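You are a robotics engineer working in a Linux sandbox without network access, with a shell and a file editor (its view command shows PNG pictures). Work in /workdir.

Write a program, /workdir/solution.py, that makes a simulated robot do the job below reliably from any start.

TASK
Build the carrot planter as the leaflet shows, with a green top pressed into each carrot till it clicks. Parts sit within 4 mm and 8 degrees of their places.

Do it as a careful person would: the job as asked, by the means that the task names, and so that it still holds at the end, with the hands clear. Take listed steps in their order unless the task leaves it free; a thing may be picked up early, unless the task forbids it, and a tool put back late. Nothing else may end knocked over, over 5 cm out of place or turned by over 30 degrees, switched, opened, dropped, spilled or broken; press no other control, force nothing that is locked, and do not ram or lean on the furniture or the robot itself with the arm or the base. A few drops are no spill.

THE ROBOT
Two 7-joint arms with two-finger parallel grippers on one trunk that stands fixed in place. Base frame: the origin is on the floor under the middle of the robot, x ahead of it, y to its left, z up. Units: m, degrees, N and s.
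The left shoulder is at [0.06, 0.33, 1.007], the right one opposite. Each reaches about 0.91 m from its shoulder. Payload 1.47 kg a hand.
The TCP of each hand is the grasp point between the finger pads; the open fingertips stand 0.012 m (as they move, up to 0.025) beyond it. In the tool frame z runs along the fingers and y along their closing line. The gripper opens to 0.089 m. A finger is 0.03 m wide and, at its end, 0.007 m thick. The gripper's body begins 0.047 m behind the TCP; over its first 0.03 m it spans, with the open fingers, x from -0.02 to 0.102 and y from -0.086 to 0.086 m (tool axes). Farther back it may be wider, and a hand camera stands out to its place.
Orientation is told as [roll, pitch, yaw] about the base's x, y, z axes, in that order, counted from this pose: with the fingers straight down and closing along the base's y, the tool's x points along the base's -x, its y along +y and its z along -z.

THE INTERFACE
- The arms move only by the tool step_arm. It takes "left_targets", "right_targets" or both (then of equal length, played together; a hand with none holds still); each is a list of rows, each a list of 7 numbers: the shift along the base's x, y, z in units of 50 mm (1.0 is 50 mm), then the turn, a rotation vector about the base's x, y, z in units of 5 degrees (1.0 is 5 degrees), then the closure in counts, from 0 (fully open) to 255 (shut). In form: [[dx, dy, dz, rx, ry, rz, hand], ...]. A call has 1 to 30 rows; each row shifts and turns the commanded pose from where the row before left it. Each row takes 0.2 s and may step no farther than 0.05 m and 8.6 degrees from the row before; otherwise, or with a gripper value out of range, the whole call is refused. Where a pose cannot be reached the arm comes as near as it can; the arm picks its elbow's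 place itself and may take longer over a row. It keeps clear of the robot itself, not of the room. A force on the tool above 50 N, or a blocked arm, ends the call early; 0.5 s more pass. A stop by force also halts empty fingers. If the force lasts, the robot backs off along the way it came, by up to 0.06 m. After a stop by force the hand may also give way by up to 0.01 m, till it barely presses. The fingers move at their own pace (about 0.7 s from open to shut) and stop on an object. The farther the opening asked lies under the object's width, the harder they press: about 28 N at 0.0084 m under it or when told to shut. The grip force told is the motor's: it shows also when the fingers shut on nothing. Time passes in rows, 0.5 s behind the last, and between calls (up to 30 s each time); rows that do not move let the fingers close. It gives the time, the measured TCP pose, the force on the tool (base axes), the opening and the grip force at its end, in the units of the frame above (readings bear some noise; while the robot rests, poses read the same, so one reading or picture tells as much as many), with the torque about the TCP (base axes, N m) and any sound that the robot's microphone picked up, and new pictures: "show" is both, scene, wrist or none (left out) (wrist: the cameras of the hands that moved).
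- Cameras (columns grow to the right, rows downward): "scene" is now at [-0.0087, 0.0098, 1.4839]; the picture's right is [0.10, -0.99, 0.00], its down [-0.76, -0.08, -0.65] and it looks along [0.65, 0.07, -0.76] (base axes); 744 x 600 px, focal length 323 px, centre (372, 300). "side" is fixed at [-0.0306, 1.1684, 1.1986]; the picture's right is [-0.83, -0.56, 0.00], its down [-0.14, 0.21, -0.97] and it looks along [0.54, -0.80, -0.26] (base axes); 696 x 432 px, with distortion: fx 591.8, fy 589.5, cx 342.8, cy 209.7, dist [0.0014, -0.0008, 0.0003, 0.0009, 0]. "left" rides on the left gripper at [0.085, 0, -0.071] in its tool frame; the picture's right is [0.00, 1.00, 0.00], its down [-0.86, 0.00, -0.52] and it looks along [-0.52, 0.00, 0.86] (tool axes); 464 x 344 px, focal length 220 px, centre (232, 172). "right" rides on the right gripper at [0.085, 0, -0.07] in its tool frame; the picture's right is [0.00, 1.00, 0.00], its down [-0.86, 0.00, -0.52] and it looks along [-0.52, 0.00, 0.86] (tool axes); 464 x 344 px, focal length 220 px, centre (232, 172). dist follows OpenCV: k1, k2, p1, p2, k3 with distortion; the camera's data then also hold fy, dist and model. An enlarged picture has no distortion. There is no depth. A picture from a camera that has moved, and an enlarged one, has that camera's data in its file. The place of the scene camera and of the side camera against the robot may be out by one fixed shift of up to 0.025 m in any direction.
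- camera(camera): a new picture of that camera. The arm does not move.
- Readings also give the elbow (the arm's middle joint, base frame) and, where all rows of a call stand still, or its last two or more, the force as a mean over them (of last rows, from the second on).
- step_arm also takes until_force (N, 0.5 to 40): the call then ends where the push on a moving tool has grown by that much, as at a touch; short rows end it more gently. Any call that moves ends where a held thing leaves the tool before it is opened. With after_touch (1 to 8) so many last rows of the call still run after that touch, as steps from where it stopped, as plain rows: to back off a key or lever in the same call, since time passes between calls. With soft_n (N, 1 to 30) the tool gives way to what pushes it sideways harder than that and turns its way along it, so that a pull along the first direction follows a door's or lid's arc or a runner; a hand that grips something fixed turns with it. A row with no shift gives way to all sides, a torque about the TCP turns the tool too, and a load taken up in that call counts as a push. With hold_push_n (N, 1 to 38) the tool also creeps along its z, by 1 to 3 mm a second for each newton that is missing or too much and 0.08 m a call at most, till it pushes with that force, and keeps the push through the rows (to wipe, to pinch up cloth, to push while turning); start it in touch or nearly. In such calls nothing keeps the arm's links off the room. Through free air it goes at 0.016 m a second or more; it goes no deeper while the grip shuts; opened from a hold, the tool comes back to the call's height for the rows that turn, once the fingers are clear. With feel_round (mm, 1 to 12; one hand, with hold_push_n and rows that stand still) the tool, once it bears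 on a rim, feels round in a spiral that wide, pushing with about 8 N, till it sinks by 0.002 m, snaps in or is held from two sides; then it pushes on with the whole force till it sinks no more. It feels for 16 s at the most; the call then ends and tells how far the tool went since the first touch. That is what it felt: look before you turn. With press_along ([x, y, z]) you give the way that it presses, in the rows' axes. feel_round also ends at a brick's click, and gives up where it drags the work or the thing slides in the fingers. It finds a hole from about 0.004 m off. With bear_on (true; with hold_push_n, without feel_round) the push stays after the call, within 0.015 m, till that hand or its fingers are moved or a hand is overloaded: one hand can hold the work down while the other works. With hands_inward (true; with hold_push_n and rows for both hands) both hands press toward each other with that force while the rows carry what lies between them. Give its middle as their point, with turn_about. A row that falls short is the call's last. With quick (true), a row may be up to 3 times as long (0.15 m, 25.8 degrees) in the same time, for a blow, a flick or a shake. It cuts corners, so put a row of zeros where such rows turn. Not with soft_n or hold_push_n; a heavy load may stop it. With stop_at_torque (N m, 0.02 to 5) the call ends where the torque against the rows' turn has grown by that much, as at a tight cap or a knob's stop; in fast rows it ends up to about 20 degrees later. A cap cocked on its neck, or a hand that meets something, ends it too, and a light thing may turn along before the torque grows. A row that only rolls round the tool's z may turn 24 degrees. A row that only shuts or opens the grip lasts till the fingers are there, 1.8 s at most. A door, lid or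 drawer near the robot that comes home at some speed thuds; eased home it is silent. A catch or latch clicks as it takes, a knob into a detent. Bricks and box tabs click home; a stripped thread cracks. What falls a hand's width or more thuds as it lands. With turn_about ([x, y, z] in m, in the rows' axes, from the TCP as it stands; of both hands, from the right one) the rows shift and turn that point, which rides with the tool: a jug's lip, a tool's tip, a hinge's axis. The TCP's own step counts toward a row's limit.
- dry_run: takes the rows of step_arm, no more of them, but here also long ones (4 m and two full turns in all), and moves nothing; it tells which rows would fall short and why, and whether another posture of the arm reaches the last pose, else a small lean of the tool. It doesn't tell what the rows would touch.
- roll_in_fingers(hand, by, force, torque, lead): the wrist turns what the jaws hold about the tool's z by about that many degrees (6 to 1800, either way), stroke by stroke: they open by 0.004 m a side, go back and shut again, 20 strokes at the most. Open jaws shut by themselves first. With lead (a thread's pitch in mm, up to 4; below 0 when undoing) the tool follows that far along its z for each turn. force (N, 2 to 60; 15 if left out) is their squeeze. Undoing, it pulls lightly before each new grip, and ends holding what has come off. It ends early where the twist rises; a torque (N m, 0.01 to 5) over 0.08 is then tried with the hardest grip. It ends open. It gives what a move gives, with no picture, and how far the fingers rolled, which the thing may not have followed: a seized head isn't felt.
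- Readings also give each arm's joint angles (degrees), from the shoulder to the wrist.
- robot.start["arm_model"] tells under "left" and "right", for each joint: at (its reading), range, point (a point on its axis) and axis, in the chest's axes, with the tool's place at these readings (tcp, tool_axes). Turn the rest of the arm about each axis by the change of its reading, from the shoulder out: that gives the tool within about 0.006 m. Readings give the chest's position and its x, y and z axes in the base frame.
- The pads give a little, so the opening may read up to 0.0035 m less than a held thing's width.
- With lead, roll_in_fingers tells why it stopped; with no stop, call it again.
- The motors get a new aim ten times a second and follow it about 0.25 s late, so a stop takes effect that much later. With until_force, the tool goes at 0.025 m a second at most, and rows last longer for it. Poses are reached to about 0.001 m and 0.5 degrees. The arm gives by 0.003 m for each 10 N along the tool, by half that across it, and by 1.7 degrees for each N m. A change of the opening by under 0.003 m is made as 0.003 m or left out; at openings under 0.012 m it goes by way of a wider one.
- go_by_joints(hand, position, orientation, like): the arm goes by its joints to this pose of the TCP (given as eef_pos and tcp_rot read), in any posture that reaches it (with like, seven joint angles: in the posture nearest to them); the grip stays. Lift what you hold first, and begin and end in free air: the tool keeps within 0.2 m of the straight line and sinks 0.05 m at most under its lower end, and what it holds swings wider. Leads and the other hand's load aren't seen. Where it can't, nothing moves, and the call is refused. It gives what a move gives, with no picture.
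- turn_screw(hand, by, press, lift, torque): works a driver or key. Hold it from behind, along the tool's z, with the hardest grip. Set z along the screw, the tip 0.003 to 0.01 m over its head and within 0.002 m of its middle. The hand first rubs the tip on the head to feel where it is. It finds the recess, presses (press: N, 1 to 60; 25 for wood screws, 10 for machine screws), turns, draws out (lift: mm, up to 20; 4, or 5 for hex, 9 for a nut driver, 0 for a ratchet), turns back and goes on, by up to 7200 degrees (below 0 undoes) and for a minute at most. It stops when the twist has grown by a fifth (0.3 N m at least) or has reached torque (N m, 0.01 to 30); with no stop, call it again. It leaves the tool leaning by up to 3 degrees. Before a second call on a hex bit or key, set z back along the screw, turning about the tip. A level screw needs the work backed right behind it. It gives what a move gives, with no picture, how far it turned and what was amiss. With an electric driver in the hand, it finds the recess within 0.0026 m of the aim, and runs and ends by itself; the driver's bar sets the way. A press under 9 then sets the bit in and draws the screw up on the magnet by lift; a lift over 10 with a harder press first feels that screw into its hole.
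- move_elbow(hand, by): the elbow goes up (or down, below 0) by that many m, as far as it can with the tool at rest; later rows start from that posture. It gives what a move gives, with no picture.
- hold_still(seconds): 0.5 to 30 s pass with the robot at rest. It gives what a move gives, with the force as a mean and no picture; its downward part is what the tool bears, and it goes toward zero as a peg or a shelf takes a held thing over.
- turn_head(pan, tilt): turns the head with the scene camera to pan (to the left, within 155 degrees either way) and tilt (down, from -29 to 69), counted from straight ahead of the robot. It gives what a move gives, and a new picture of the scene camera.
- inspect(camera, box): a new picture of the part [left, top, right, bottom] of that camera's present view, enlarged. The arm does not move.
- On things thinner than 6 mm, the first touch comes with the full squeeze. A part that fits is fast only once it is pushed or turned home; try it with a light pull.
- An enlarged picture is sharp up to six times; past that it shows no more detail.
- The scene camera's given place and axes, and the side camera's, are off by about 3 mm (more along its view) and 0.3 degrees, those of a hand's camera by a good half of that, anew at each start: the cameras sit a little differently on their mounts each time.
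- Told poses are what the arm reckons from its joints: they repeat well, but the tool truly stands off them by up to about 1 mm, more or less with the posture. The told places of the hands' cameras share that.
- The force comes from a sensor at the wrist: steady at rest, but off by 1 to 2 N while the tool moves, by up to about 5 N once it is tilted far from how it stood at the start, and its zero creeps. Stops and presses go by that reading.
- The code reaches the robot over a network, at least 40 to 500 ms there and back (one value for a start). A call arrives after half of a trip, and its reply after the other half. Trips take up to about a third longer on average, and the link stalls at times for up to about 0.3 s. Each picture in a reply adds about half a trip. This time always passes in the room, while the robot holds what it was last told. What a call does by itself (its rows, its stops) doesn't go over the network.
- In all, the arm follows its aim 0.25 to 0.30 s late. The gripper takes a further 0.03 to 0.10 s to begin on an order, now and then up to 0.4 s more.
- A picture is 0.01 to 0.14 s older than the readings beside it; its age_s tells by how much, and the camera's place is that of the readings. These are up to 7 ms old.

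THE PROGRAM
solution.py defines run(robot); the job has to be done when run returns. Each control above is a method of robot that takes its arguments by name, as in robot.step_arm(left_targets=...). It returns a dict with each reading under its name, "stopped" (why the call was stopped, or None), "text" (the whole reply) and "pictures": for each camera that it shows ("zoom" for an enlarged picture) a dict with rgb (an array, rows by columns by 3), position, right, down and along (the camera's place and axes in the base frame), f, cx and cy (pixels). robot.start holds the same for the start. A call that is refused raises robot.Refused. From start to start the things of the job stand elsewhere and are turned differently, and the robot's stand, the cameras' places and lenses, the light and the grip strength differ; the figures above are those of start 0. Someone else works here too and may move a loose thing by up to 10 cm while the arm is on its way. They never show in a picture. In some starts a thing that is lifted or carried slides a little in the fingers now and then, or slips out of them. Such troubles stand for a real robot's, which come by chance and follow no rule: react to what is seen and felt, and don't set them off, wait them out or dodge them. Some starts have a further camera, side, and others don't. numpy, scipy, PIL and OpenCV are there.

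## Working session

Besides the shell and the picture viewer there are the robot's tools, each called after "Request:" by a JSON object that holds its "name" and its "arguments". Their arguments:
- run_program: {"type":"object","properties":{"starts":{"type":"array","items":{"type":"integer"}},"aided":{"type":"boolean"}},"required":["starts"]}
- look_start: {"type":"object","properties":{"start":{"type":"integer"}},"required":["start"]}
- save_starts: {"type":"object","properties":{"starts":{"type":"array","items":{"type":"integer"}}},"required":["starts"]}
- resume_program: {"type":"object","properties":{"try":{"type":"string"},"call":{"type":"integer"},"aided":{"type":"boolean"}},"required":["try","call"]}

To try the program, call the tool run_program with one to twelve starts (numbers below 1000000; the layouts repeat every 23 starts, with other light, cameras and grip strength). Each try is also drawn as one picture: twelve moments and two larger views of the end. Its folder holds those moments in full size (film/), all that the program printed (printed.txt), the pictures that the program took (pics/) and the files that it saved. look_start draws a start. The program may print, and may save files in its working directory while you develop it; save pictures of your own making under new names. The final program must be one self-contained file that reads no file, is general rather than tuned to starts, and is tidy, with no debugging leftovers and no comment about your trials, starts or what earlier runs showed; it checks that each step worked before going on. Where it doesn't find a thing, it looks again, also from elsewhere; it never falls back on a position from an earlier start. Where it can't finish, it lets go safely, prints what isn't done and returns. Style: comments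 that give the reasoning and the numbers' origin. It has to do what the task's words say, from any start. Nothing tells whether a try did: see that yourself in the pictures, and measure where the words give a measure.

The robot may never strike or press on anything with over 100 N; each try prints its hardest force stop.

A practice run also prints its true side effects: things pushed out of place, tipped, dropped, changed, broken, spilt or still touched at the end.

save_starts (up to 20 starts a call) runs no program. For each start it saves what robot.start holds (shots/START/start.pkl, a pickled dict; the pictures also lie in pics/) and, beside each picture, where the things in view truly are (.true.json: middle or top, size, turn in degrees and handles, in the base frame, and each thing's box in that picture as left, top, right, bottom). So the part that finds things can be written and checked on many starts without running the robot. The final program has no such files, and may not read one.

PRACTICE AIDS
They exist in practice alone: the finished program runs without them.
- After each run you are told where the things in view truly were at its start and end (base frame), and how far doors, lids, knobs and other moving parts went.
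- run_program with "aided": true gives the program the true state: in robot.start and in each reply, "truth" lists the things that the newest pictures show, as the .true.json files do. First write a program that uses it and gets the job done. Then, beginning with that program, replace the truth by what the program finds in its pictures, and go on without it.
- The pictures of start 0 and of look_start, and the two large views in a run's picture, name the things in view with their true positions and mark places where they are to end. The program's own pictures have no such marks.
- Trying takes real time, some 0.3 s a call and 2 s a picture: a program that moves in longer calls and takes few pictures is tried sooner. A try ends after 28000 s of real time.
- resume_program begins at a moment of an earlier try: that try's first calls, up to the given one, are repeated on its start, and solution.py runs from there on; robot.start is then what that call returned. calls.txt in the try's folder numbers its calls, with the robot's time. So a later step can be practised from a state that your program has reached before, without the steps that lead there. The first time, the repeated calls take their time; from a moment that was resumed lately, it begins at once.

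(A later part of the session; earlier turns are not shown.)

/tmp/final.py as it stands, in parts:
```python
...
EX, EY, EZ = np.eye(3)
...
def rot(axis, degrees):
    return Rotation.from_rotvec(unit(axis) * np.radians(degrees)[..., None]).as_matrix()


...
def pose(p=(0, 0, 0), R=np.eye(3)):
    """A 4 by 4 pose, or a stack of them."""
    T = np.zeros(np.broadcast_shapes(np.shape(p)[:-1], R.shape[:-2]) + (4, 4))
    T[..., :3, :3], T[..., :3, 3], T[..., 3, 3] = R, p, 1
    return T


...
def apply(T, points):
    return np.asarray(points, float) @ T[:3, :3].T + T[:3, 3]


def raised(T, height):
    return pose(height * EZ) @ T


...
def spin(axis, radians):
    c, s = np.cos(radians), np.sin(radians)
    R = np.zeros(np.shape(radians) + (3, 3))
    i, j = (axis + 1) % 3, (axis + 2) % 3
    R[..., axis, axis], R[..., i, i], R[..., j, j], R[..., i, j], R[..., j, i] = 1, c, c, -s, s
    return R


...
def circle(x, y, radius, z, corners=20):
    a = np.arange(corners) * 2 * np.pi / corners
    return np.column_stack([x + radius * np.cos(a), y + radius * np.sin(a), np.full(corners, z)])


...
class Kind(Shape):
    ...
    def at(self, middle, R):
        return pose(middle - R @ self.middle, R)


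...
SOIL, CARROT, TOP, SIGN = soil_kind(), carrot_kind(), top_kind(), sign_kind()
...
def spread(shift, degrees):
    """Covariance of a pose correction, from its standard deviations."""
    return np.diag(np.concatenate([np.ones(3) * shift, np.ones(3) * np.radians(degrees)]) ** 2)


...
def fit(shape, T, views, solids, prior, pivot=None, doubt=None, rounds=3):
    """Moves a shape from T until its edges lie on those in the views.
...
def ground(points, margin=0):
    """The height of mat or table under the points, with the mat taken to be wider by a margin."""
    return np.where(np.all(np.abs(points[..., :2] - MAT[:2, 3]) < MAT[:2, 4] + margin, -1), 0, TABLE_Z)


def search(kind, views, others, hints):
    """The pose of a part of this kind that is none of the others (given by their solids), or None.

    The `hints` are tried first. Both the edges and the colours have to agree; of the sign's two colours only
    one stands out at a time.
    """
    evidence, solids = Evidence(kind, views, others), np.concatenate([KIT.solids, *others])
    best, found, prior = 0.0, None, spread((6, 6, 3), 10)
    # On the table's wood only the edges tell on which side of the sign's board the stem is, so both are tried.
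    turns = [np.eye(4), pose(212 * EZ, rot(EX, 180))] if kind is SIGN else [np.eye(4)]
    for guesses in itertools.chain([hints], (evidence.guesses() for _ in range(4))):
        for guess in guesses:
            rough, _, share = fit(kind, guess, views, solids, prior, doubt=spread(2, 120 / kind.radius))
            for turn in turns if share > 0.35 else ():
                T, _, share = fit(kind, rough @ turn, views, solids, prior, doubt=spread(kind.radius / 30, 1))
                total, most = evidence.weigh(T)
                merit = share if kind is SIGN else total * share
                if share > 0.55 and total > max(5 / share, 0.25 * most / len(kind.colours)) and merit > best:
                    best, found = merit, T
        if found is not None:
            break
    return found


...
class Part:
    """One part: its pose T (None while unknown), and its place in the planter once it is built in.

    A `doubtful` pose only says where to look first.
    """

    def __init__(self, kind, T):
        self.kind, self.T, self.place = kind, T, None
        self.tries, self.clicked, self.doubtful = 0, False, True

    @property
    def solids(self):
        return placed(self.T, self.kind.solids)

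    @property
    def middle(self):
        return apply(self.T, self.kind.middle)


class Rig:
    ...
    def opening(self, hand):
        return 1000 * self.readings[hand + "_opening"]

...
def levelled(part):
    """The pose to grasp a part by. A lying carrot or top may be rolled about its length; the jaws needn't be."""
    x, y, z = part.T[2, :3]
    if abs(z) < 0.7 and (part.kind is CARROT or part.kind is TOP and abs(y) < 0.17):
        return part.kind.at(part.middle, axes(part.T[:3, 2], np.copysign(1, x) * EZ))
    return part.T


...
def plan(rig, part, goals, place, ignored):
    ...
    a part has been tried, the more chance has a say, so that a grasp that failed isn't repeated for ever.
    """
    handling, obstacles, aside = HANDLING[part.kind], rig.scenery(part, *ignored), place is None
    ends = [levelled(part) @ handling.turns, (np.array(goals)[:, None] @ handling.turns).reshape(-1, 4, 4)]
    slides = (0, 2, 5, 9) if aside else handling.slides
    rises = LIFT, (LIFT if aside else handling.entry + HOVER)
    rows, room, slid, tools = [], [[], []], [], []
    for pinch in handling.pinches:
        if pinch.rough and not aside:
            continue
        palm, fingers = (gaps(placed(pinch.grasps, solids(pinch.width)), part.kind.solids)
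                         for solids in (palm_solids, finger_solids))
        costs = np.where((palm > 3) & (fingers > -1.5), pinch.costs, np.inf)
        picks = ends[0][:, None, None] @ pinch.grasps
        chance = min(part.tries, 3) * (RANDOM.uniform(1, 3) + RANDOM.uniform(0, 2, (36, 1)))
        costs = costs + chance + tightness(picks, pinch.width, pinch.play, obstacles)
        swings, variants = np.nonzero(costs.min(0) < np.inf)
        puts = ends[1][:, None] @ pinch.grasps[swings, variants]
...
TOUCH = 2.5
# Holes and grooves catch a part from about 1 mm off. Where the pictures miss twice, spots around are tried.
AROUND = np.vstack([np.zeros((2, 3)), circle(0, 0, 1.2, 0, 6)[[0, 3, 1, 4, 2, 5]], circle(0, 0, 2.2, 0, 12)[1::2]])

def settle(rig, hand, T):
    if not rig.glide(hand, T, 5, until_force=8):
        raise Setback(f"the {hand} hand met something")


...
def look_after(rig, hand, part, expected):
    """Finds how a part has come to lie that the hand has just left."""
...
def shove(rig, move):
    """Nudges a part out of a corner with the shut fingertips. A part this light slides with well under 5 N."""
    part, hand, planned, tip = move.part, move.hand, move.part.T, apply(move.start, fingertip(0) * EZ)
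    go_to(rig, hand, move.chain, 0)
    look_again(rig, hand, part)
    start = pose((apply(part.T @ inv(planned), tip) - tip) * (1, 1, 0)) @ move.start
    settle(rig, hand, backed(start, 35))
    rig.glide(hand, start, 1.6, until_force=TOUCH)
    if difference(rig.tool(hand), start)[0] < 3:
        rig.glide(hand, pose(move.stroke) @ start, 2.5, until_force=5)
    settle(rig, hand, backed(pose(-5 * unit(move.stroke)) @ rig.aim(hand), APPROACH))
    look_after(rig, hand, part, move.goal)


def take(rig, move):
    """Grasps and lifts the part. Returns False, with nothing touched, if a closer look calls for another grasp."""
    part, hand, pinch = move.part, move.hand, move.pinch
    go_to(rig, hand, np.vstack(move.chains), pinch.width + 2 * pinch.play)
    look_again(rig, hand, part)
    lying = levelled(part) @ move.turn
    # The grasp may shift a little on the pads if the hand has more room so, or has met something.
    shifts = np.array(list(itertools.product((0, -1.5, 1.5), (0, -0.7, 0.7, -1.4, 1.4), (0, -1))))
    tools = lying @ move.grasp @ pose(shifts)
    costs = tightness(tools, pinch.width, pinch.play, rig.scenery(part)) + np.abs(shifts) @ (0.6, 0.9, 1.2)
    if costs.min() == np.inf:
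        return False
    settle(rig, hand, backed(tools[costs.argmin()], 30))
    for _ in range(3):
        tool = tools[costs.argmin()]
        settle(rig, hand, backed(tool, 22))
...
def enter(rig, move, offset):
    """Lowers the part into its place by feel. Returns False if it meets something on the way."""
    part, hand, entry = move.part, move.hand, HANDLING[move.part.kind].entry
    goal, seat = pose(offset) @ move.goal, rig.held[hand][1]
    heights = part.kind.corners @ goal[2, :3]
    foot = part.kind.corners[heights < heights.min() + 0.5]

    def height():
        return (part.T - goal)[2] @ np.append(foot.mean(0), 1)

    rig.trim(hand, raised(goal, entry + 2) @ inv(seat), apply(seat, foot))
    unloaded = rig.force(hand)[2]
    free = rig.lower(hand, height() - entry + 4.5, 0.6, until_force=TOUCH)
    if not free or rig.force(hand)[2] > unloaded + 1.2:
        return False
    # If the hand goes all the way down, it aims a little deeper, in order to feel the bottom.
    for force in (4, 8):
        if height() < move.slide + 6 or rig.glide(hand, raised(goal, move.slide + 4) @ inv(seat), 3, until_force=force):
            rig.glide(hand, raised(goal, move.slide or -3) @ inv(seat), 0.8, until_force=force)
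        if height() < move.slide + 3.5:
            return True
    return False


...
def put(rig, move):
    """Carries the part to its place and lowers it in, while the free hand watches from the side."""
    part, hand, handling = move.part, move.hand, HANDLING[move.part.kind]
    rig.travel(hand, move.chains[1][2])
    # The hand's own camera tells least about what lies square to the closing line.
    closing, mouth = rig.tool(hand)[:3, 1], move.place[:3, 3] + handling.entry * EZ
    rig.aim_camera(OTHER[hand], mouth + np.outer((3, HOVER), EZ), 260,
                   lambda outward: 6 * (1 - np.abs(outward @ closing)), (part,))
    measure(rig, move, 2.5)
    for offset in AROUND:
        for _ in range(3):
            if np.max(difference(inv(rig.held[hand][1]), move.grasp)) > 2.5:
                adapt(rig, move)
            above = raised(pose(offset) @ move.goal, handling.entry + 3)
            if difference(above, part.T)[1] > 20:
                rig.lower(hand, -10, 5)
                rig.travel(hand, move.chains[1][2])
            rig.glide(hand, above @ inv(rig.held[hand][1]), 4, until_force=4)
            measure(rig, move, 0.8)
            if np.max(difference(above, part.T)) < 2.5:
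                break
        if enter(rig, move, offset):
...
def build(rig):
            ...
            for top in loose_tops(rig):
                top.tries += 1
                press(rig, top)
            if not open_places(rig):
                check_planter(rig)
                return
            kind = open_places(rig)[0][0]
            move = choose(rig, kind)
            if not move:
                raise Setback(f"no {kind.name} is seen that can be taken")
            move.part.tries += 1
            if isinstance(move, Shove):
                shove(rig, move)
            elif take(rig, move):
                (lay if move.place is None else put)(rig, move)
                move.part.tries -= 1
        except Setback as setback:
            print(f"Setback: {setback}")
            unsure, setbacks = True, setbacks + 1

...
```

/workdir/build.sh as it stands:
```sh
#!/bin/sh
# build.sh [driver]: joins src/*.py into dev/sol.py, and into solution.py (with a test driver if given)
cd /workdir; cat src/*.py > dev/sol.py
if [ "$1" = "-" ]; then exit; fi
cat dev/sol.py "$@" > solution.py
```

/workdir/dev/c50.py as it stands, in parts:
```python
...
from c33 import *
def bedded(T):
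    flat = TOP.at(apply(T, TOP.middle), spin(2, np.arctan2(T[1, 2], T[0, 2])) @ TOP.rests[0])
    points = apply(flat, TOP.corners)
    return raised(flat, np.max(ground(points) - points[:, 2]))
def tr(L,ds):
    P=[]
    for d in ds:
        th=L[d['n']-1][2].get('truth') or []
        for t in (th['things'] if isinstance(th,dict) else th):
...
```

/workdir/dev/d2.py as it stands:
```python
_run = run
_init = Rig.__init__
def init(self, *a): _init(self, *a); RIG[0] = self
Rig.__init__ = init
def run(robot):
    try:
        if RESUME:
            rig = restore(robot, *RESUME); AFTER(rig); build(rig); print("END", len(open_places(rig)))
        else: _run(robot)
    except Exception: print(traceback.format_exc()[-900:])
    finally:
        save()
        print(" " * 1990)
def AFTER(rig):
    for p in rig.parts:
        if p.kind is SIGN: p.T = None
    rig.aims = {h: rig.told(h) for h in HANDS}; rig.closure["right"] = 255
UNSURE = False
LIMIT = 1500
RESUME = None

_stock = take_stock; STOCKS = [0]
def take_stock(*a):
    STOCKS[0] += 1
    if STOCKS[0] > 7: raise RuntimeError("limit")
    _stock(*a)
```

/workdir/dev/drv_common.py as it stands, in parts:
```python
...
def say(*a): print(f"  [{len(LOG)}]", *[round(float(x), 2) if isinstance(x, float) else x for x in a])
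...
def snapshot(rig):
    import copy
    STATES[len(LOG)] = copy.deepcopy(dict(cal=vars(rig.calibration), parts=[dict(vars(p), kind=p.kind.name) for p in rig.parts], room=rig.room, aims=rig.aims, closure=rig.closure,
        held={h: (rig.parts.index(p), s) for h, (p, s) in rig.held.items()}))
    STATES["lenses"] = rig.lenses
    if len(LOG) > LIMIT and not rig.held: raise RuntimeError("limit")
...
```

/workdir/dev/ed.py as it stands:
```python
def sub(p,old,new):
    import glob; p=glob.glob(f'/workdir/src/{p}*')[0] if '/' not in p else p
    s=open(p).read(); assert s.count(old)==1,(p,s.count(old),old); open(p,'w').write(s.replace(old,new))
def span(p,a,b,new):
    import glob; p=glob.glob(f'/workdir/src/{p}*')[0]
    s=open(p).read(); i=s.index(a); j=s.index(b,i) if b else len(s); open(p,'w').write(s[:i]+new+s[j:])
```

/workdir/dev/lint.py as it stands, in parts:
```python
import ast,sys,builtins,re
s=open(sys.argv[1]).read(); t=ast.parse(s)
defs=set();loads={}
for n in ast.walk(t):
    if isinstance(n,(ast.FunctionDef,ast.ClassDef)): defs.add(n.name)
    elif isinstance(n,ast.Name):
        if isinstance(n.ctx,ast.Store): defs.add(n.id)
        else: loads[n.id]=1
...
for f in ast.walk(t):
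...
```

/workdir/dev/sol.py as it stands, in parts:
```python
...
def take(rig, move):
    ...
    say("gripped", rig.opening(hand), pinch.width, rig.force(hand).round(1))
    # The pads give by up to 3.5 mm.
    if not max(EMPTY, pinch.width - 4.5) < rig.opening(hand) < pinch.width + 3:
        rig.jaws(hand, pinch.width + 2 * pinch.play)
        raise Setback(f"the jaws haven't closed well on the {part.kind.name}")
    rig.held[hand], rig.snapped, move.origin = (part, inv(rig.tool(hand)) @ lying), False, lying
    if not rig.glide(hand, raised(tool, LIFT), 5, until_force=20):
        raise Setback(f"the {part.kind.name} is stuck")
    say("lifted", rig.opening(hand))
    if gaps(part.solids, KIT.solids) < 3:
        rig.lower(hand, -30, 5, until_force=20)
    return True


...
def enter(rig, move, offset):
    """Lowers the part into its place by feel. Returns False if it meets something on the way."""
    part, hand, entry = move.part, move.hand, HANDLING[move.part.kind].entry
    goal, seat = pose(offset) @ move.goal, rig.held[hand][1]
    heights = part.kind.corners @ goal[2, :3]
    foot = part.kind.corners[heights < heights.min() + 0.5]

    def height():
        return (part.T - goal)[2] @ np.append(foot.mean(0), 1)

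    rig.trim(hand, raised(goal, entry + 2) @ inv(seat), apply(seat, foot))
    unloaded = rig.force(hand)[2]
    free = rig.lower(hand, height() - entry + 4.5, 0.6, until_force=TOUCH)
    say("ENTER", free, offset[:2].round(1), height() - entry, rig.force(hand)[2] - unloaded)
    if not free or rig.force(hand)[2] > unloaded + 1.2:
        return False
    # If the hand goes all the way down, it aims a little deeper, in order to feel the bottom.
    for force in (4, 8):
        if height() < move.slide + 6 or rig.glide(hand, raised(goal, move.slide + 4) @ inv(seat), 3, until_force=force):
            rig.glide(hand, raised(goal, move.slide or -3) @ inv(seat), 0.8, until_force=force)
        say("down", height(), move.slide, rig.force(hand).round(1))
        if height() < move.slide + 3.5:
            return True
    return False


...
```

```bash
cd /workdir/dev && cat > e60.py <<'E'
from ed import *
sub('40','''def search(kind, views, others, hints):''','''def bedded(T):
    """The pose near T in which a top lies flat on the ground."""
    flat = TOP.at(apply(T, TOP.middle), spin(2, np.arctan2(T[1, 2], T[0, 2])) @ TOP.rests[0])
    points = apply(flat, TOP.corners)
    return raised(flat, np.max(ground(points) - points[:, 2]))


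def search(kind, views, others, hints):''')
span('40','''    best, found, prior = 0.0, None''','''    # On the table's wood only''','''    results, prior = [], spread((6, 6, 3), 10)
''')
span('40','''                merit = share if kind is SIGN''',None,'''                if share > 0.55 and total > max(5 / share, 0.25 * most / len(kind.colours)):
                    results.append((share if kind is SIGN else total * share, share, T))
        if results:
            break
    else:
        return None
    _, share, T = max(results, key=lambda result: result[0])
    if kind is TOP:
        # Its soft outline tells little about a top's slope. If it fits nearly as well lying flat, then it does.
        flat, _, flat_share = fit(kind, bedded(T), views, solids, spread((3, 3, 0.2), (0.3, 0.3, 5)))
        return flat if flat_share > share - 0.085 else T
    return T


''')
sub('50','''    A `doubtful` pose only says where to look first.
''','''    A `doubtful` pose only says where to look first. `misses` are the pinches that failed where the part lies now.
''')
sub('50','''self.tries, self.clicked, self.doubtful = 0, False, True''','''self.tries, self.misses, self.clicked, self.doubtful = 0, [], False, True''')
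sub('60','''        if pinch.rough and not aside:
''','''        if pinch.rough and not aside or part.misses.count(pinch) > 1:
''')
sub('70','''    look_after(rig, hand, part, move.goal)


def take(''','''    part.misses.clear()
    look_after(rig, hand, part, move.goal)


def take(''')
sub('70','''    lying = levelled(part) @ move.turn
''','''    lying = levelled(part) @ move.turn
    part.misses.append(pinch)
''')
sub('70','''    say("lifted", rig.opening(hand))
''','''    say("lifted", rig.opening(hand))
    part.misses.clear()
''')
sub('70','''            if not move:
''','''            if not move:
                for part in rig.parts:
                    part.misses.clear()
''')
span('70','''# Holes and grooves catch''','''def settle''','''# Holes and grooves catch a part from about 1 mm off. Where the pictures miss, spots around are tried, and
# turns that move the ends of the long parts by as much.
AROUND = pose(np.vstack([np.zeros((3, 3)), circle(0, 0, 1.2, 0, 6)[[0, 3, 1, 4, 2, 5]], circle(0, 0, 2.2, 0, 12)[1::2]]),
              rot(EZ, np.tile((0, 0.4, -0.4), 5)))


''')
sub('70','goal, seat = pose(offset) @ move.goal,','goal, seat = offset @ move.goal,')
sub('70','say("ENTER", free, offset[:2].round(1),','say("ENTER", free, (goal - move.goal)[:2, 3].round(1), np.degrees(offset[1, 0]),')
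sub('70','    for offset in AROUND:\n','    for offset in pose(mouth) @ AROUND @ pose(-mouth):\n')
sub('70','above = raised(pose(offset) @ move.goal,','above = raised(offset @ move.goal,')
E
python e60.py; cd ..; sed -i 's/parts=\[dict(vars(p), kind=p.kind.name) for p in rig.parts\]/parts=[dict(vars(p), kind=p.kind.name, misses=[]) for p in rig.parts]/' dev/drv_common.py; ./final.sh /tmp/final.py; python dev/lint.py /tmp/final.py; awk 'length>120' /tmp/final.py; cat src/10_geometry.py | sed -n 1,80p; cat final.sh
```

```text
undefined ['setback', 'refusal']
unused ['run', '_']
white unused {'g'}
shade unused {'g'}
AROUND = pose(np.vstack([np.zeros((3, 3)), circle(0, 0, 1.2, 0, 6)[[0, 3, 1, 4, 2, 5]], circle(0, 0, 2.2, 0, 12)[1::2]]),
"""Builds the carrot planter in the leaflet's order: side panels, end panels, soil board, carrots, tops, sign.

The mat, the planter's base and the racks are fixed to each other and to the table, so the program first
finds this "kit" in its pictures and from then on works in the kit's frame: origin on the mat under the
middle of the base, x away from the robot, y to the left, z up. Lengths are in millimetres and angles in
degrees, except in the calls to the robot and in the small corrections of the pose fits (radians).
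"""
import dataclasses
import functools
import itertools

import cv2
import numpy as np
from scipy.cluster.vq import kmeans2
from scipy.sparse.csgraph import dijkstra
from scipy.spatial import ConvexHull
from scipy.spatial.distance import cdist
from scipy.spatial.transform import Rotation

# ----------------------------------------------------------------------------------------------------------
# Poses and solids
# ----------------------------------------------------------------------------------------------------------

EX, EY, EZ = np.eye(3)
RANDOM = np.random.default_rng(0)


def unit(v):
    v = np.asarray(v, float)
    return v / np.maximum(np.linalg.norm(v, axis=-1, keepdims=True), 1e-12)


def rot(axis, degrees):
    return Rotation.from_rotvec(unit(axis) * np.radians(degrees)[..., None]).as_matrix()


def axes(z, x):
    """The rotation with this z axis and with its x axis as near to x as can be."""
    z = unit(z)
    y = unit(np.cross(z, x))
    return np.column_stack([np.cross(y, z), y, z])


def pose(p=(0, 0, 0), R=np.eye(3)):
    """A 4 by 4 pose, or a stack of them."""
    T = np.zeros(np.broadcast_shapes(np.shape(p)[:-1], R.shape[:-2]) + (4, 4))
    T[..., :3, :3], T[..., :3, 3], T[..., 3, 3] = R, p, 1
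    return T


def inv(T):
    return np.linalg.inv(T)


def apply(T, points):
    return np.asarray(points, float) @ T[:3, :3].T + T[:3, 3]


def raised(T, height):
    return pose(height * EZ) @ T


def nudge(step):
    """The pose change made of a shift and a rotation vector (radians)."""
    return pose(step[:3], Rotation.from_rotvec(step[3:]).as_matrix())


def difference(A, B):
    """Distance and angle between two poses."""
    cos = (np.trace(A[:3, :3].T @ B[:3, :3]) - 1) / 2
    return np.linalg.norm(A[:3, 3] - B[:3, 3]), np.degrees(np.arccos(np.clip(cos, -1, 1)))


def angle(a, b):
    return np.degrees(np.arccos(np.clip(np.sum(unit(a) * unit(b), -1), -1, 1)))


def block(centre, half, radius=0.0, R=np.eye(3)):
    """A solid: a box grown by a radius, kept as its pose with a fifth column (half sizes, radius)."""
    return np.column_stack([pose(centre, R), [*half, radius]])
#!/bin/sh
# the final program: src without the development lines
cd /workdir; cat src/*.py | grep -vE '^ *(say|note|snapshot|stocked|announce)\(|# dev$' > ${1:-solution.py}
```

```bash
cd /workdir/dev && python - <<'E'
from ed import *
span('70','AROUND = pose(','def settle','''AROUND = pose(np.vstack([np.zeros((3, 3)), circle(0, 0, 1.2, 0, 6)[[0, 3, 1, 4, 2, 5]],
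                         circle(0, 0, 2.2, 0, 12)[1::2]]), rot(EZ, np.tile((0, 0.4, -0.4), 5)))


''')
E
cd ..; ./final.sh /tmp/final.py; awk 'length>120' /tmp/final.py; ./build.sh dev/drv_common.py dev/d2.py; python -c "import solution; print(solution.AROUND.shape)"; df -h /workdir | tail -1
```

```text
(15, 4, 4)
/dev/vda        252G  5.4G   76G   7% /
```

Request:
{"name": "run_program", "arguments": {"starts": [47,70,71,49,52,53,54,56], "aided": true}}

```text
start 47: the program ran to its end; ended at 1655 s after 908 calls; force stops 0; side effects: none; picture: runs/029_start47/film.png
truly, at the start (base frame, m): long side panel middle [0.593, -0.004, 0.775], turned -89.0 degrees; short end panel middle [0.55, 0.245, 0.775], turned -89.0 degrees; long side panel middle [0.547, -0.005, 0.775], turned -89.0 degrees; short end panel middle [0.549, 0.325, 0.775], turned -89.0 degrees; soil board middle [0.483, -0.006, 0.764], turned -89.0 degrees; wooden carrot middle [0.866, 0.388, 0.752], turned -27.0 degrees; wooden carrot middle [0.496, 0.389, 0.76], turned 127.0 degrees; wooden carrot middle [0.585, 0.362, 0.76], turned -2.0 degrees; wooden carrot middle [0.497, 0.183, 0.76], turned -73.0 degrees; wooden carrot middle [0.8, 0.213, 0.752], turned -21.0 degrees; garden sign middle [0.736, -0.291, 0.811], turned -89.0 degrees; carrot top middle [0.684, -0.349, 0.754], turned 25.0 degrees; carrot top middle [0.782, -0.261, 0.75], turned -36.0 degrees; carrot top middle [0.79, -0.32, 0.75], turned -86.0 degrees; carrot top middle [0.702, -0.303, 0.754], turned -27.0 degrees; carrot top middle [0.54, -0.311, 0.754], turned -177.0 degrees
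truly, at the end (base frame, m): long side panel middle [0.711, 0.018, 0.791], turned -89.0 degrees; short end panel middle [0.683, 0.141, 0.791], turned 1.0 degrees; long side panel middle [0.659, 0.017, 0.791], turned -89.0 degrees; short end panel middle [0.688, -0.106, 0.791], turned -179.0 degrees; soil board middle [0.686, 0.017, 0.822], turned -89.0 degrees; wooden carrot middle [0.684, 0.101, 0.806], turned 146.0 degrees; wooden carrot middle [0.685, 0.017, 0.806], turned 118.0 degrees; wooden carrot middle [0.685, 0.06, 0.806], turned 75.0 degrees; wooden carrot middle [0.687, -0.024, 0.806], turned 172.0 degrees; wooden carrot middle [0.687, -0.066, 0.806], turned 6.0 degrees; garden sign middle [0.688, -0.149, 0.827], turned -89.0 degrees; carrot top middle [0.684, 0.101, 0.876], turned 92.0 degrees; carrot top middle [0.685, 0.06, 0.876], turned 91.0 degrees; carrot top middle [0.687, -0.024, 0.876], turned 91.0 degrees; carrot top middle [0.688, -0.067, 0.876], turned 91.0 degrees; carrot top middle [0.685, 0.017, 0.876], turned 91.0 degrees
5 moved [0. 0. 0.] [-0. -0.  0.] err [-0.65 -0.3  -0.02] 0
  [908] seen 1v 12/45 top [ 0.5 19.8 98.6] tilt 0.2 share 1.00 moved [0.1 0.  0. ] [-0. -0.  0.] err [ 0.11  0.3  -0.09] 0
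  [908] seen 1v 11/45 top [  0.6 -21.9  98.9] tilt 0.4 share 0.92 moved [ 0.1 -0.1  0.1] [ 0.1 -0.  -0. ] err [-0.81 -0.59  0.14] 0
  [908] seen 1v 16/46 sign [  -0.8 -146.5   16.4] tilt 0.8 share 0.69 moved [-0.   0.1 -0.3] [ 0.1 -0.1  0.1] err [-0.02 -0.14  0.18] 0
The planter is built.
calls 908 real in calls 1303 cpu 131

start 70: the program ran to its end; ended at 1444 s after 784 calls; force stops 0; side effects: none; picture: runs/029_start70/film.png
truly, at the start (base frame, m): long side panel middle [0.593, -0.004, 0.775], turned -89.0 degrees; short end panel middle [0.55, 0.245, 0.775], turned -89.0 degrees; long side panel middle [0.547, -0.005, 0.775], turned -89.0 degrees; short end panel middle [0.549, 0.325, 0.775], turned -89.0 degrees; soil board middle [0.483, -0.006, 0.764], turned -89.0 degrees; wooden carrot middle [0.866, 0.388, 0.752], turned -27.0 degrees; wooden carrot middle [0.496, 0.389, 0.76], turned 127.0 degrees; wooden carrot middle [0.585, 0.362, 0.76], turned -2.0 degrees; wooden carrot middle [0.497, 0.183, 0.76], turned -73.0 degrees; wooden carrot middle [0.8, 0.213, 0.752], turned -21.0 degrees; garden sign middle [0.736, -0.291, 0.811], turned -89.0 degrees; carrot top middle [0.684, -0.349, 0.754], turned 25.0 degrees; carrot top middle [0.782, -0.261, 0.75], turned -36.0 degrees; carrot top middle [0.79, -0.32, 0.75], turned -86.0 degrees; carrot top middle [0.702, -0.303, 0.754], turned -27.0 degrees; carrot top middle [0.54, -0.311, 0.754], turned -177.0 degrees
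truly, at the end (base frame, m): long side panel middle [0.711, 0.018, 0.791], turned -89.0 degrees; short end panel middle [0.688, -0.105, 0.791], turned -179.0 degrees; long side panel middle [0.659, 0.016, 0.791], turned -89.0 degrees; short end panel middle [0.683, 0.141, 0.791], turned 1.0 degrees; soil board middle [0.686, 0.017, 0.822], turned -89.0 degrees; wooden carrot middle [0.683, 0.101, 0.806], turned 146.0 degrees; wooden carrot middle [0.686, 0.018, 0.806], turned 117.0 degrees; wooden carrot middle [0.684, 0.059, 0.806], turned 76.0 degrees; wooden carrot middle [0.686, -0.024, 0.806], turned 170.0 degrees; wooden carrot middle [0.687, -0.067, 0.806], turned -17.0 degrees; garden sign middle [0.688, -0.149, 0.827], turned -89.0 degrees; carrot top middle [0.683, 0.101, 0.876], turned 91.0 degrees; carrot top middle [0.684, 0.059, 0.876], turned 91.0 degrees; carrot top middle [0.687, -0.025, 0.876], turned 91.0 degrees; carrot top middle [0.687, -0.067, 0.876], turned 91.0 degrees; carrot top middle [0.686, 0.018, 0.876], turned 91.0 degrees
d [ 0. -0.  0.] [ 0. -0.  0.] err [ 0.47 -0.02  0.71] 0
  [784] seen 1v 12/44 top [ 0.5 19.9 98.5] tilt 0.0 share 0.97 moved [ 0.1 -0.1  0. ] [-0. -0.  0.] err [-0.53 -0.74  0.79] 0
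  [784] seen 1v 13/44 top [  0.6 -22.4  98.1] tilt 0.2 share 0.95 moved [ 0.3 -0.7  0.4] [ 0.2 -0.  -0. ] err [-0.51 -0.11  0.4 ] 1
  [784] seen 1v 17/44 sign [   1.3 -147.2   16. ] tilt 0.8 share 0.83 moved [ 0.3 -0.   0. ] [-0.  -0.1 -0. ] err [ 0.67 -0.79  0.82] 0
The planter is built.
calls 784 real in calls 1143 cpu 117

start 71: the program ran to its end; ended at 1622 s after 1040 calls; force stops 0; side effects: none; picture: runs/029_start71/film.png
truly, at the start (base frame, m): long side panel middle [0.624, 0.126, 0.775], turned -87.0 degrees; short end panel middle [0.572, 0.374, 0.775], turned -87.0 degrees; long side panel middle [0.578, 0.124, 0.775], turned -87.0 degrees; short end panel middle [0.568, 0.454, 0.775], turned -87.0 degrees; soil board middle [0.514, 0.12, 0.764], turned -87.0 degrees; wooden carrot middle [0.464, 0.29, 0.76], turned 48.0 degrees; wooden carrot middle [0.469, 0.416, 0.76], turned -85.0 degrees; wooden carrot middle [0.483, 0.476, 0.76], turned -122.0 degrees; wooden carrot middle [0.61, 0.376, 0.76], turned 165.0 degrees; wooden carrot middle [0.603, 0.65, 0.752], turned 80.0 degrees; garden sign middle [0.776, -0.156, 0.811], turned -87.0 degrees; carrot top middle [0.828, -0.144, 0.75], turned -119.0 degrees; carrot top middle [0.589, -0.203, 0.754], turned -14.0 degrees; carrot top middle [0.857, -0.215, 0.746], turned 123.0 degrees; carrot top middle [0.725, -0.217, 0.754], turned 166.0 degrees; carrot top middle [0.581, -0.136, 0.754], turned -20.0 degrees
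truly, at the end (base frame, m): long side panel middle [0.741, 0.152, 0.791], turned -87.0 degrees; short end panel middle [0.721, 0.029, 0.791], turned 3.0 degrees; long side panel middle [0.689, 0.15, 0.791], turned -87.0 degrees; short end panel middle [0.708, 0.274, 0.791], turned 3.0 degrees; soil board middle [0.715, 0.151, 0.822], turned 93.0 degrees; wooden carrot middle [0.715, 0.151, 0.806], turned 61.0 degrees; wooden carrot middle [0.712, 0.193, 0.806], turned 24.0 degrees; wooden carrot middle [0.717, 0.108, 0.806], turned 54.0 degrees; wooden carrot middle [0.71, 0.235, 0.806], turned 36.0 degrees; wooden carrot middle [0.719, 0.067, 0.806], turned -59.0 degrees; garden sign middle [0.724, -0.015, 0.827], turned -87.0 degrees; carrot top middle [0.71, 0.235, 0.876], turned 93.0 degrees; carrot top middle [0.717, 0.108, 0.876], turned 93.0 degrees; carrot top middle [0.712, 0.193, 0.876], turned 93.0 degrees; carrot top middle [0.715, 0.151, 0.876], turned 93.0 degrees; carrot top middle [0.719, 0.067, 0.876], turned 93.0 degrees
0.1 0.1 0.1] [-0.1 -0.   0. ] err [-0.26  0.47 -0.04] 0
  [1040] seen 1v 12/45 top [ 0.5 62.4 98.5] tilt 0.0 share 0.90 moved [0.  0.1 0.1] [-0.1 -0.   0. ] err [ 0.56  0.39 -0.19] 0
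  [1040] seen 1v 10/45 top [  0.2 103.8  98.5] tilt 0.1 share 1.00 moved [0.1 0.  0. ] [-0.1 -0.1  0. ] err [ 0.02 -0.21 -0.12] 0
  [1040] seen 1v 1/44 sign [   0.6 -146.7   15.6] tilt 0.0 share 0.89 moved [ 0.1  0.1 -0. ] [ 0.1 -0.   0.1] err [-0.36 -0.37 -0.66] 0
The planter is built.
calls 1040 real in calls 1271 cpu 145

start 49: the program ran to its end; ended at 1294 s after 889 calls; force stops 0; side effects: none; picture: runs/029_start49/film.png
truly, at the start (base frame, m): long side panel middle [0.514, 0.038, 0.775], turned -96.0 degrees; short end panel middle [0.501, 0.291, 0.775], turned -96.0 degrees; long side panel middle [0.468, 0.043, 0.775], turned -96.0 degrees; short end panel middle [0.509, 0.37, 0.775], turned -96.0 degrees; soil board middle [0.404, 0.049, 0.764], turned -96.0 degrees; wooden carrot middle [0.537, 0.229, 0.76], turned 6.0 degrees; wooden carrot middle [0.438, 0.412, 0.76], turned -151.0 degrees; wooden carrot middle [0.47, 0.352, 0.76], turned -28.0 degrees; wooden carrot middle [0.57, 0.273, 0.798], turned -85.0 degrees; wooden carrot middle [0.684, 0.545, 0.752], turned -67.0 degrees; garden sign middle [0.621, -0.264, 0.811], turned -96.0 degrees; carrot top middle [0.427, -0.232, 0.754], turned 161.0 degrees; carrot top middle [0.562, -0.327, 0.754], turned 151.0 degrees; carrot top middle [0.652, -0.345, 0.752], turned -33.0 degrees; carrot top middle [0.577, -0.258, 0.754], turned -40.0 degrees; carrot top middle [0.675, -0.225, 0.749], turned 168.0 degrees
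truly, at the end (base frame, m): long side panel middle [0.634, 0.046, 0.791], turned -96.0 degrees; short end panel middle [0.621, 0.171, 0.791], turned -6.0 degrees; long side panel middle [0.582, 0.052, 0.791], turned -96.0 degrees; short end panel middle [0.595, -0.073, 0.791], turned -6.0 degrees; soil board middle [0.608, 0.048, 0.822], turned 84.0 degrees; wooden carrot middle [0.617, 0.132, 0.806], turned 22.0 degrees; wooden carrot middle [0.608, 0.049, 0.806], turned 27.0 degrees; wooden carrot middle [0.6, -0.036, 0.806], turned -17.0 degrees; wooden carrot middle [0.604, 0.007, 0.806], turned 111.0 degrees; wooden carrot middle [0.613, 0.09, 0.806], turned -119.0 degrees; garden sign middle [0.591, -0.117, 0.827], turned -96.0 degrees; carrot top middle [0.608, 0.049, 0.876], turned 84.0 degrees; carrot top middle [0.613, 0.09, 0.876], turned 84.0 degrees; carrot top middle [0.604, 0.007, 0.876], turned 84.0 degrees; carrot top middle [0.617, 0.132, 0.876], turned 85.0 degrees; carrot top middle [0.6, -0.035, 0.876], turned 85.0 degrees
oved [0.1 0.1 0.1] [-0. -0. -0.] err [ 0.27  0.02 -0.52] 0
  [889] seen 1v 25/43 top [  1.1 104.1  98.4] tilt 0.4 share 1.00 moved [0.1 0.1 0. ] [-0. -0. -0.] err [ 0.49  0.22 -0.49] 0
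  [889] seen 1v 19/42 top [  1.2 -21.8  98.6] tilt 0.5 share 1.00 moved [ 0.1 -0.   0.1] [-0.1 -0.  -0. ] err [ 0.88 -0.2  -0.3 ] 0
  [889] seen 1v 16/41 sign [   1.5 -147.1   16.4] tilt 1.1 share 0.89 moved [0.1 0.  0. ] [-0.1 -0.   0. ] err [ 0.99 -0.59 -0.05] 0
The planter is built.
calls 889 real in calls 1040 cpu 134

start 52: the program ran to its end; ended at 713 s after 462 calls; force stops 0; side effects: none; picture: runs/029_start52/film.png
truly, at the start (base frame, m): long side panel middle [0.509, 0.0, 0.775], turned -83.0 degrees; short end panel middle [0.441, 0.243, 0.775], turned -83.0 degrees; long side panel middle [0.464, -0.006, 0.775], turned -83.0 degrees; short end panel middle [0.432, 0.322, 0.775], turned -83.0 degrees; soil board middle [0.4, -0.014, 0.764], turned -83.0 degrees; wooden carrot middle [0.364, 0.359, 0.76], turned -64.0 degrees; wooden carrot middle [0.536, 0.523, 0.752], turned 53.0 degrees; wooden carrot middle [0.491, 0.245, 0.76], turned 34.0 degrees; wooden carrot middle [0.417, 0.168, 0.76], turned -149.0 degrees; wooden carrot middle [0.368, 0.161, 0.76], turned -127.0 degrees; garden sign middle [0.681, -0.272, 0.811], turned -83.0 degrees; carrot top middle [0.642, -0.288, 0.754], turned -9.0 degrees; carrot top middle [0.645, -0.235, 0.754], turned -65.0 degrees; carrot top middle [0.734, -0.218, 0.748], turned 59.0 degrees; carrot top middle [0.525, -0.276, 0.78], turned -83.0 degrees; carrot top middle [0.705, -0.345, 0.754], turned 45.0 degrees
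truly, at the end (base frame, m): long side panel middle [0.624, 0.033, 0.791], turned -83.0 degrees; short end panel middle [0.613, -0.092, 0.791], turned -173.0 degrees; long side panel middle [0.572, 0.027, 0.791], turned -83.0 degrees; short end panel middle [0.583, 0.153, 0.791], turned 7.0 degrees; soil board middle [0.598, 0.03, 0.822], turned -83.0 degrees; wooden carrot middle [0.364, 0.359, 0.76], turned -64.0 degrees; wooden carrot middle [0.603, -0.011, 0.806], turned -77.0 degrees; wooden carrot middle [0.491, 0.245, 0.76], turned 34.0 degrees; wooden carrot middle [0.599, 0.03, 0.806], turned 90.0 degrees; wooden carrot middle [0.608, -0.053, 0.806], turned 168.0 degrees; garden sign middle [0.681, -0.272, 0.811], turned -83.0 degrees; carrot top middle [0.642, -0.288, 0.754], turned -9.0 degrees; carrot top middle [0.645, -0.235, 0.754], turned -65.0 degrees; carrot top middle [0.734, -0.218, 0.748], turned 59.0 degrees; carrot top middle [0.525, -0.276, 0.78], turned -83.0 degrees; carrot top middle [0.705, -0.345, 0.754], turned 45.0 degrees
(most recent call last):
  File "solution.py", line 2207, in run
    else: _run(robot)
          ~~~~^^^^^^^
  File "solution.py", line 2107, in run
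    build(rig)
    ~~~~~^^^^^
  File "solution.py", line 2065, in build
    take_stock(rig, min(setbacks / 3, 1))
    ~~~~~~~~~~^^^^^^^^^^^^^^^^^^^^^^^^^^^
  File "solution.py", line 2223, in take_stock
    if STOCKS[0] > 7: raise RuntimeError("limit")
                      ^^^^^^^^^^^^^^^^^^^^^^^^^^^
RuntimeError: limit

calls 462 real in calls 476 cpu 110

start 53: the program ran to its end; ended at 1337 s after 824 calls; force stops 1, the hardest at 50 N; side effects: none; picture: runs/029_start53/film.png
truly, at the start (base frame, m): long side panel middle [0.536, 0.027, 0.775], turned -90.0 degrees; short end panel middle [0.497, 0.277, 0.775], turned -90.0 degrees; long side panel middle [0.49, 0.027, 0.775], turned -90.0 degrees; short end panel middle [0.497, 0.357, 0.775], turned -90.0 degrees; soil board middle [0.426, 0.027, 0.764], turned -90.0 degrees; wooden carrot middle [0.691, 0.461, 0.752], turned 67.0 degrees; wooden carrot middle [0.541, 0.331, 0.76], turned 18.0 degrees; wooden carrot middle [0.801, 0.311, 0.752], turned -51.0 degrees; wooden carrot middle [0.408, 0.26, 0.76], turned -12.0 degrees; wooden carrot middle [0.529, 0.452, 0.757], turned -10.0 degrees; garden sign middle [0.673, -0.263, 0.811], turned -90.0 degrees; carrot top middle [0.624, -0.215, 0.754], turned -154.0 degrees; carrot top middle [0.63, -0.261, 0.754], turned 51.0 degrees; carrot top middle [0.75, -0.266, 0.746], turned 105.0 degrees; carrot top middle [0.709, -0.324, 0.754], turned -4.0 degrees; carrot top middle [0.481, -0.265, 0.754], turned 180.0 degrees
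truly, at the end (base frame, m): long side panel middle [0.653, 0.047, 0.791], turned -90.0 degrees; short end panel middle [0.627, 0.17, 0.791], turned 0.0 degrees; long side panel middle [0.601, 0.046, 0.791], turned -90.0 degrees; short end panel middle [0.628, -0.076, 0.791], turned -180.0 degrees; soil board middle [0.628, 0.047, 0.822], turned 90.0 degrees; wooden carrot middle [0.628, 0.047, 0.806], turned 113.0 degrees; wooden carrot middle [0.627, 0.131, 0.806], turned -13.0 degrees; wooden carrot middle [0.627, 0.089, 0.806], turned -121.0 degrees; wooden carrot middle [0.628, -0.037, 0.806], turned -19.0 degrees; wooden carrot middle [0.628, 0.006, 0.806], turned 4.0 degrees; garden sign middle [0.597, -0.473, 0.745], turned -15.0 degrees; carrot top middle [0.628, 0.047, 0.876], turned 90.0 degrees; carrot top middle [0.627, 0.089, 0.876], turned 90.0 degrees; carrot top middle [0.735, -0.066, 0.746], turned 160.0 degrees; carrot top middle [0.628, -0.037, 0.876], turned 90.0 degrees; carrot top middle [0.628, 0.006, 0.876], turned 90.0 degrees
(most recent call last):
  File "solution.py", line 2207, in run
    else: _run(robot)
          ~~~~^^^^^^^
  File "solution.py", line 2107, in run
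    build(rig)
    ~~~~~^^^^^
  File "solution.py", line 2065, in build
    take_stock(rig, min(setbacks / 3, 1))
    ~~~~~~~~~~^^^^^^^^^^^^^^^^^^^^^^^^^^^
  File "solution.py", line 2223, in take_stock
    if STOCKS[0] > 7: raise RuntimeError("limit")
                      ^^^^^^^^^^^^^^^^^^^^^^^^^^^
RuntimeError: limit

calls 824 real in calls 997 cpu 195

start 54: the program ran to its end; ended at 1311 s after 892 calls; force stops 0; side effects: none; picture: runs/029_start54/film.png
truly, at the start (base frame, m): long side panel middle [0.493, -0.079, 0.775], turned -96.0 degrees; short end panel middle [0.48, 0.173, 0.775], turned -96.0 degrees; long side panel middle [0.447, -0.075, 0.775], turned -96.0 degrees; short end panel middle [0.487, 0.253, 0.775], turned -96.0 degrees; soil board middle [0.384, -0.069, 0.764], turned -96.0 degrees; wooden carrot middle [0.392, 0.136, 0.76], turned -156.0 degrees; wooden carrot middle [0.528, 0.195, 0.76], turned 156.0 degrees; wooden carrot middle [0.73, 0.277, 0.754], turned 132.0 degrees; wooden carrot middle [0.726, 0.22, 0.754], turned -49.0 degrees; wooden carrot middle [0.445, 0.222, 0.76], turned -23.0 degrees; garden sign middle [0.601, -0.381, 0.811], turned -96.0 degrees; carrot top middle [0.407, -0.348, 0.754], turned -49.0 degrees; carrot top middle [0.652, -0.466, 0.746], turned -13.0 degrees; carrot top middle [0.634, -0.422, 0.752], turned 78.0 degrees; carrot top middle [0.565, -0.343, 0.754], turned -71.0 degrees; carrot top middle [0.551, -0.462, 0.754], turned 120.0 degrees
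truly, at the end (base frame, m): long side panel middle [0.613, -0.071, 0.791], turned -96.0 degrees; short end panel middle [0.598, 0.054, 0.791], turned 175.0 degrees; long side panel middle [0.561, -0.067, 0.791], turned -96.0 degrees; short end panel middle [0.575, -0.191, 0.791], turned 174.0 degrees; soil board middle [0.587, -0.069, 0.822], turned 84.0 degrees; wooden carrot middle [0.595, 0.014, 0.806], turned 116.0 degrees; wooden carrot middle [0.578, -0.152, 0.806], turned -99.0 degrees; wooden carrot middle [0.587, -0.068, 0.806], turned 131.0 degrees; wooden carrot middle [0.583, -0.11, 0.806], turned 80.0 degrees; wooden carrot middle [0.59, -0.027, 0.806], turned -37.0 degrees; garden sign middle [0.57, -0.234, 0.827], turned -96.0 degrees; carrot top middle [0.595, 0.014, 0.876], turned 85.0 degrees; carrot top middle [0.583, -0.11, 0.876], turned 85.0 degrees; carrot top middle [0.587, -0.068, 0.876], turned 84.0 degrees; carrot top middle [0.578, -0.152, 0.876], turned 84.0 degrees; carrot top middle [0.591, -0.027, 0.876], turned 85.0 degrees
[ 0.1 -0.7 -0. ] [ 0.2 -0.  -0. ] err [-0.46 -0.11 -0.32] 0
  [892] seen 1v 13/43 top [  0.4 -21.8  98.6] tilt 0.2 share 0.97 moved [0.2 0.3 0.1] [-0. -0. -0.] err [-0.28 -0.09 -0.33] 0
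  [892] seen 1v 13/43 top [ 1.  20.6 98.4] tilt 0.7 share 1.00 moved [ 0.   0.6 -0. ] [-0.2 -0.   0. ] err [ 0.16  0.01 -0.5 ] 0
  [892] seen 1v 9/43 sign [   1.  -146.9   16.2] tilt 0.8 share 0.84 moved [ 0.1 -0.3 -0.1] [-0.2 -0.1 -0. ] err [ 0.35 -0.3  -0.28] 0
The planter is built.
calls 892 real in calls 1038 cpu 132

start 56: the program ran to its end; ended at 1342 s after 771 calls; force stops 0; side effects: none; picture: runs/029_start56/film.png
truly, at the start (base frame, m): long side panel middle [0.505, 0.073, 0.775], turned -88.0 degrees; short end panel middle [0.46, 0.322, 0.775], turned -88.0 degrees; long side panel middle [0.459, 0.072, 0.775], turned -88.0 degrees; short end panel middle [0.458, 0.402, 0.775], turned -88.0 degrees; soil board middle [0.395, 0.07, 0.764], turned -88.0 degrees; wooden carrot middle [0.381, 0.345, 0.76], turned 120.0 degrees; wooden carrot middle [0.394, 0.461, 0.76], turned -153.0 degrees; wooden carrot middle [0.508, 0.39, 0.76], turned -178.0 degrees; wooden carrot middle [0.459, 0.585, 0.752], turned -63.0 degrees; wooden carrot middle [0.423, 0.289, 0.76], turned 28.0 degrees; garden sign middle [0.651, -0.212, 0.811], turned -88.0 degrees; carrot top middle [0.617, -0.166, 0.754], turned -5.0 degrees; carrot top middle [0.699, -0.278, 0.749], turned -11.0 degrees; carrot top middle [0.453, -0.201, 0.754], turned -153.0 degrees; carrot top middle [0.607, -0.232, 0.754], turned -32.0 degrees; carrot top middle [0.7, -0.176, 0.749], turned 170.0 degrees
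truly, at the end (base frame, m): long side panel middle [0.623, 0.096, 0.791], turned -88.0 degrees; short end panel middle [0.593, 0.219, 0.791], turned 2.0 degrees; long side panel middle [0.571, 0.095, 0.791], turned -88.0 degrees; short end panel middle [0.601, -0.027, 0.791], turned 2.0 degrees; soil board middle [0.598, 0.095, 0.822], turned 92.0 degrees; wooden carrot middle [0.596, 0.138, 0.806], turned -15.0 degrees; wooden carrot middle [0.597, 0.096, 0.806], turned -37.0 degrees; wooden carrot middle [0.595, 0.18, 0.806], turned 95.0 degrees; wooden carrot middle [0.6, 0.012, 0.806], turned -43.0 degrees; wooden carrot middle [0.598, 0.054, 0.806], turned -17.0 degrees; garden sign middle [0.602, -0.071, 0.827], turned -88.0 degrees; carrot top middle [0.598, 0.054, 0.876], turned 92.0 degrees; carrot top middle [0.596, 0.138, 0.876], turned 92.0 degrees; carrot top middle [0.6, 0.012, 0.876], turned 92.0 degrees; carrot top middle [0.595, 0.18, 0.876], turned 92.0 degrees; carrot top middle [0.597, 0.096, 0.876], turned 92.0 degrees
.1 -0.6  0.1] [ 0.2 -0.  -0. ] err [-0.3  -0.43 -0.1 ] 0
  [771] seen 1v 16/43 top [  0.8 103.7  98.6] tilt 0.4 share 1.00 moved [ 0.1 -0.   0. ] [-0. -0.  0.] err [ 0.   -0.57 -0.23] 0
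  [771] seen 1v 16/43 top [ 0.8 62.  98.5] tilt 0.1 share 0.98 moved [ 0.1 -0.1  0. ] [-0.  -0.1  0. ] err [ 0.42 -0.32 -0.37] 0
  [771] seen 1v 24/43 sign [   1.1 -147.1   16.2] tilt 0.5 share 0.79 moved [ 0.2 -0.2 -0.1] [-0.1 -0.1  0. ] err [ 0.3  -0.33 -0.14] 0
The planter is built.
calls 771 real in calls 1082 cpu 96
```

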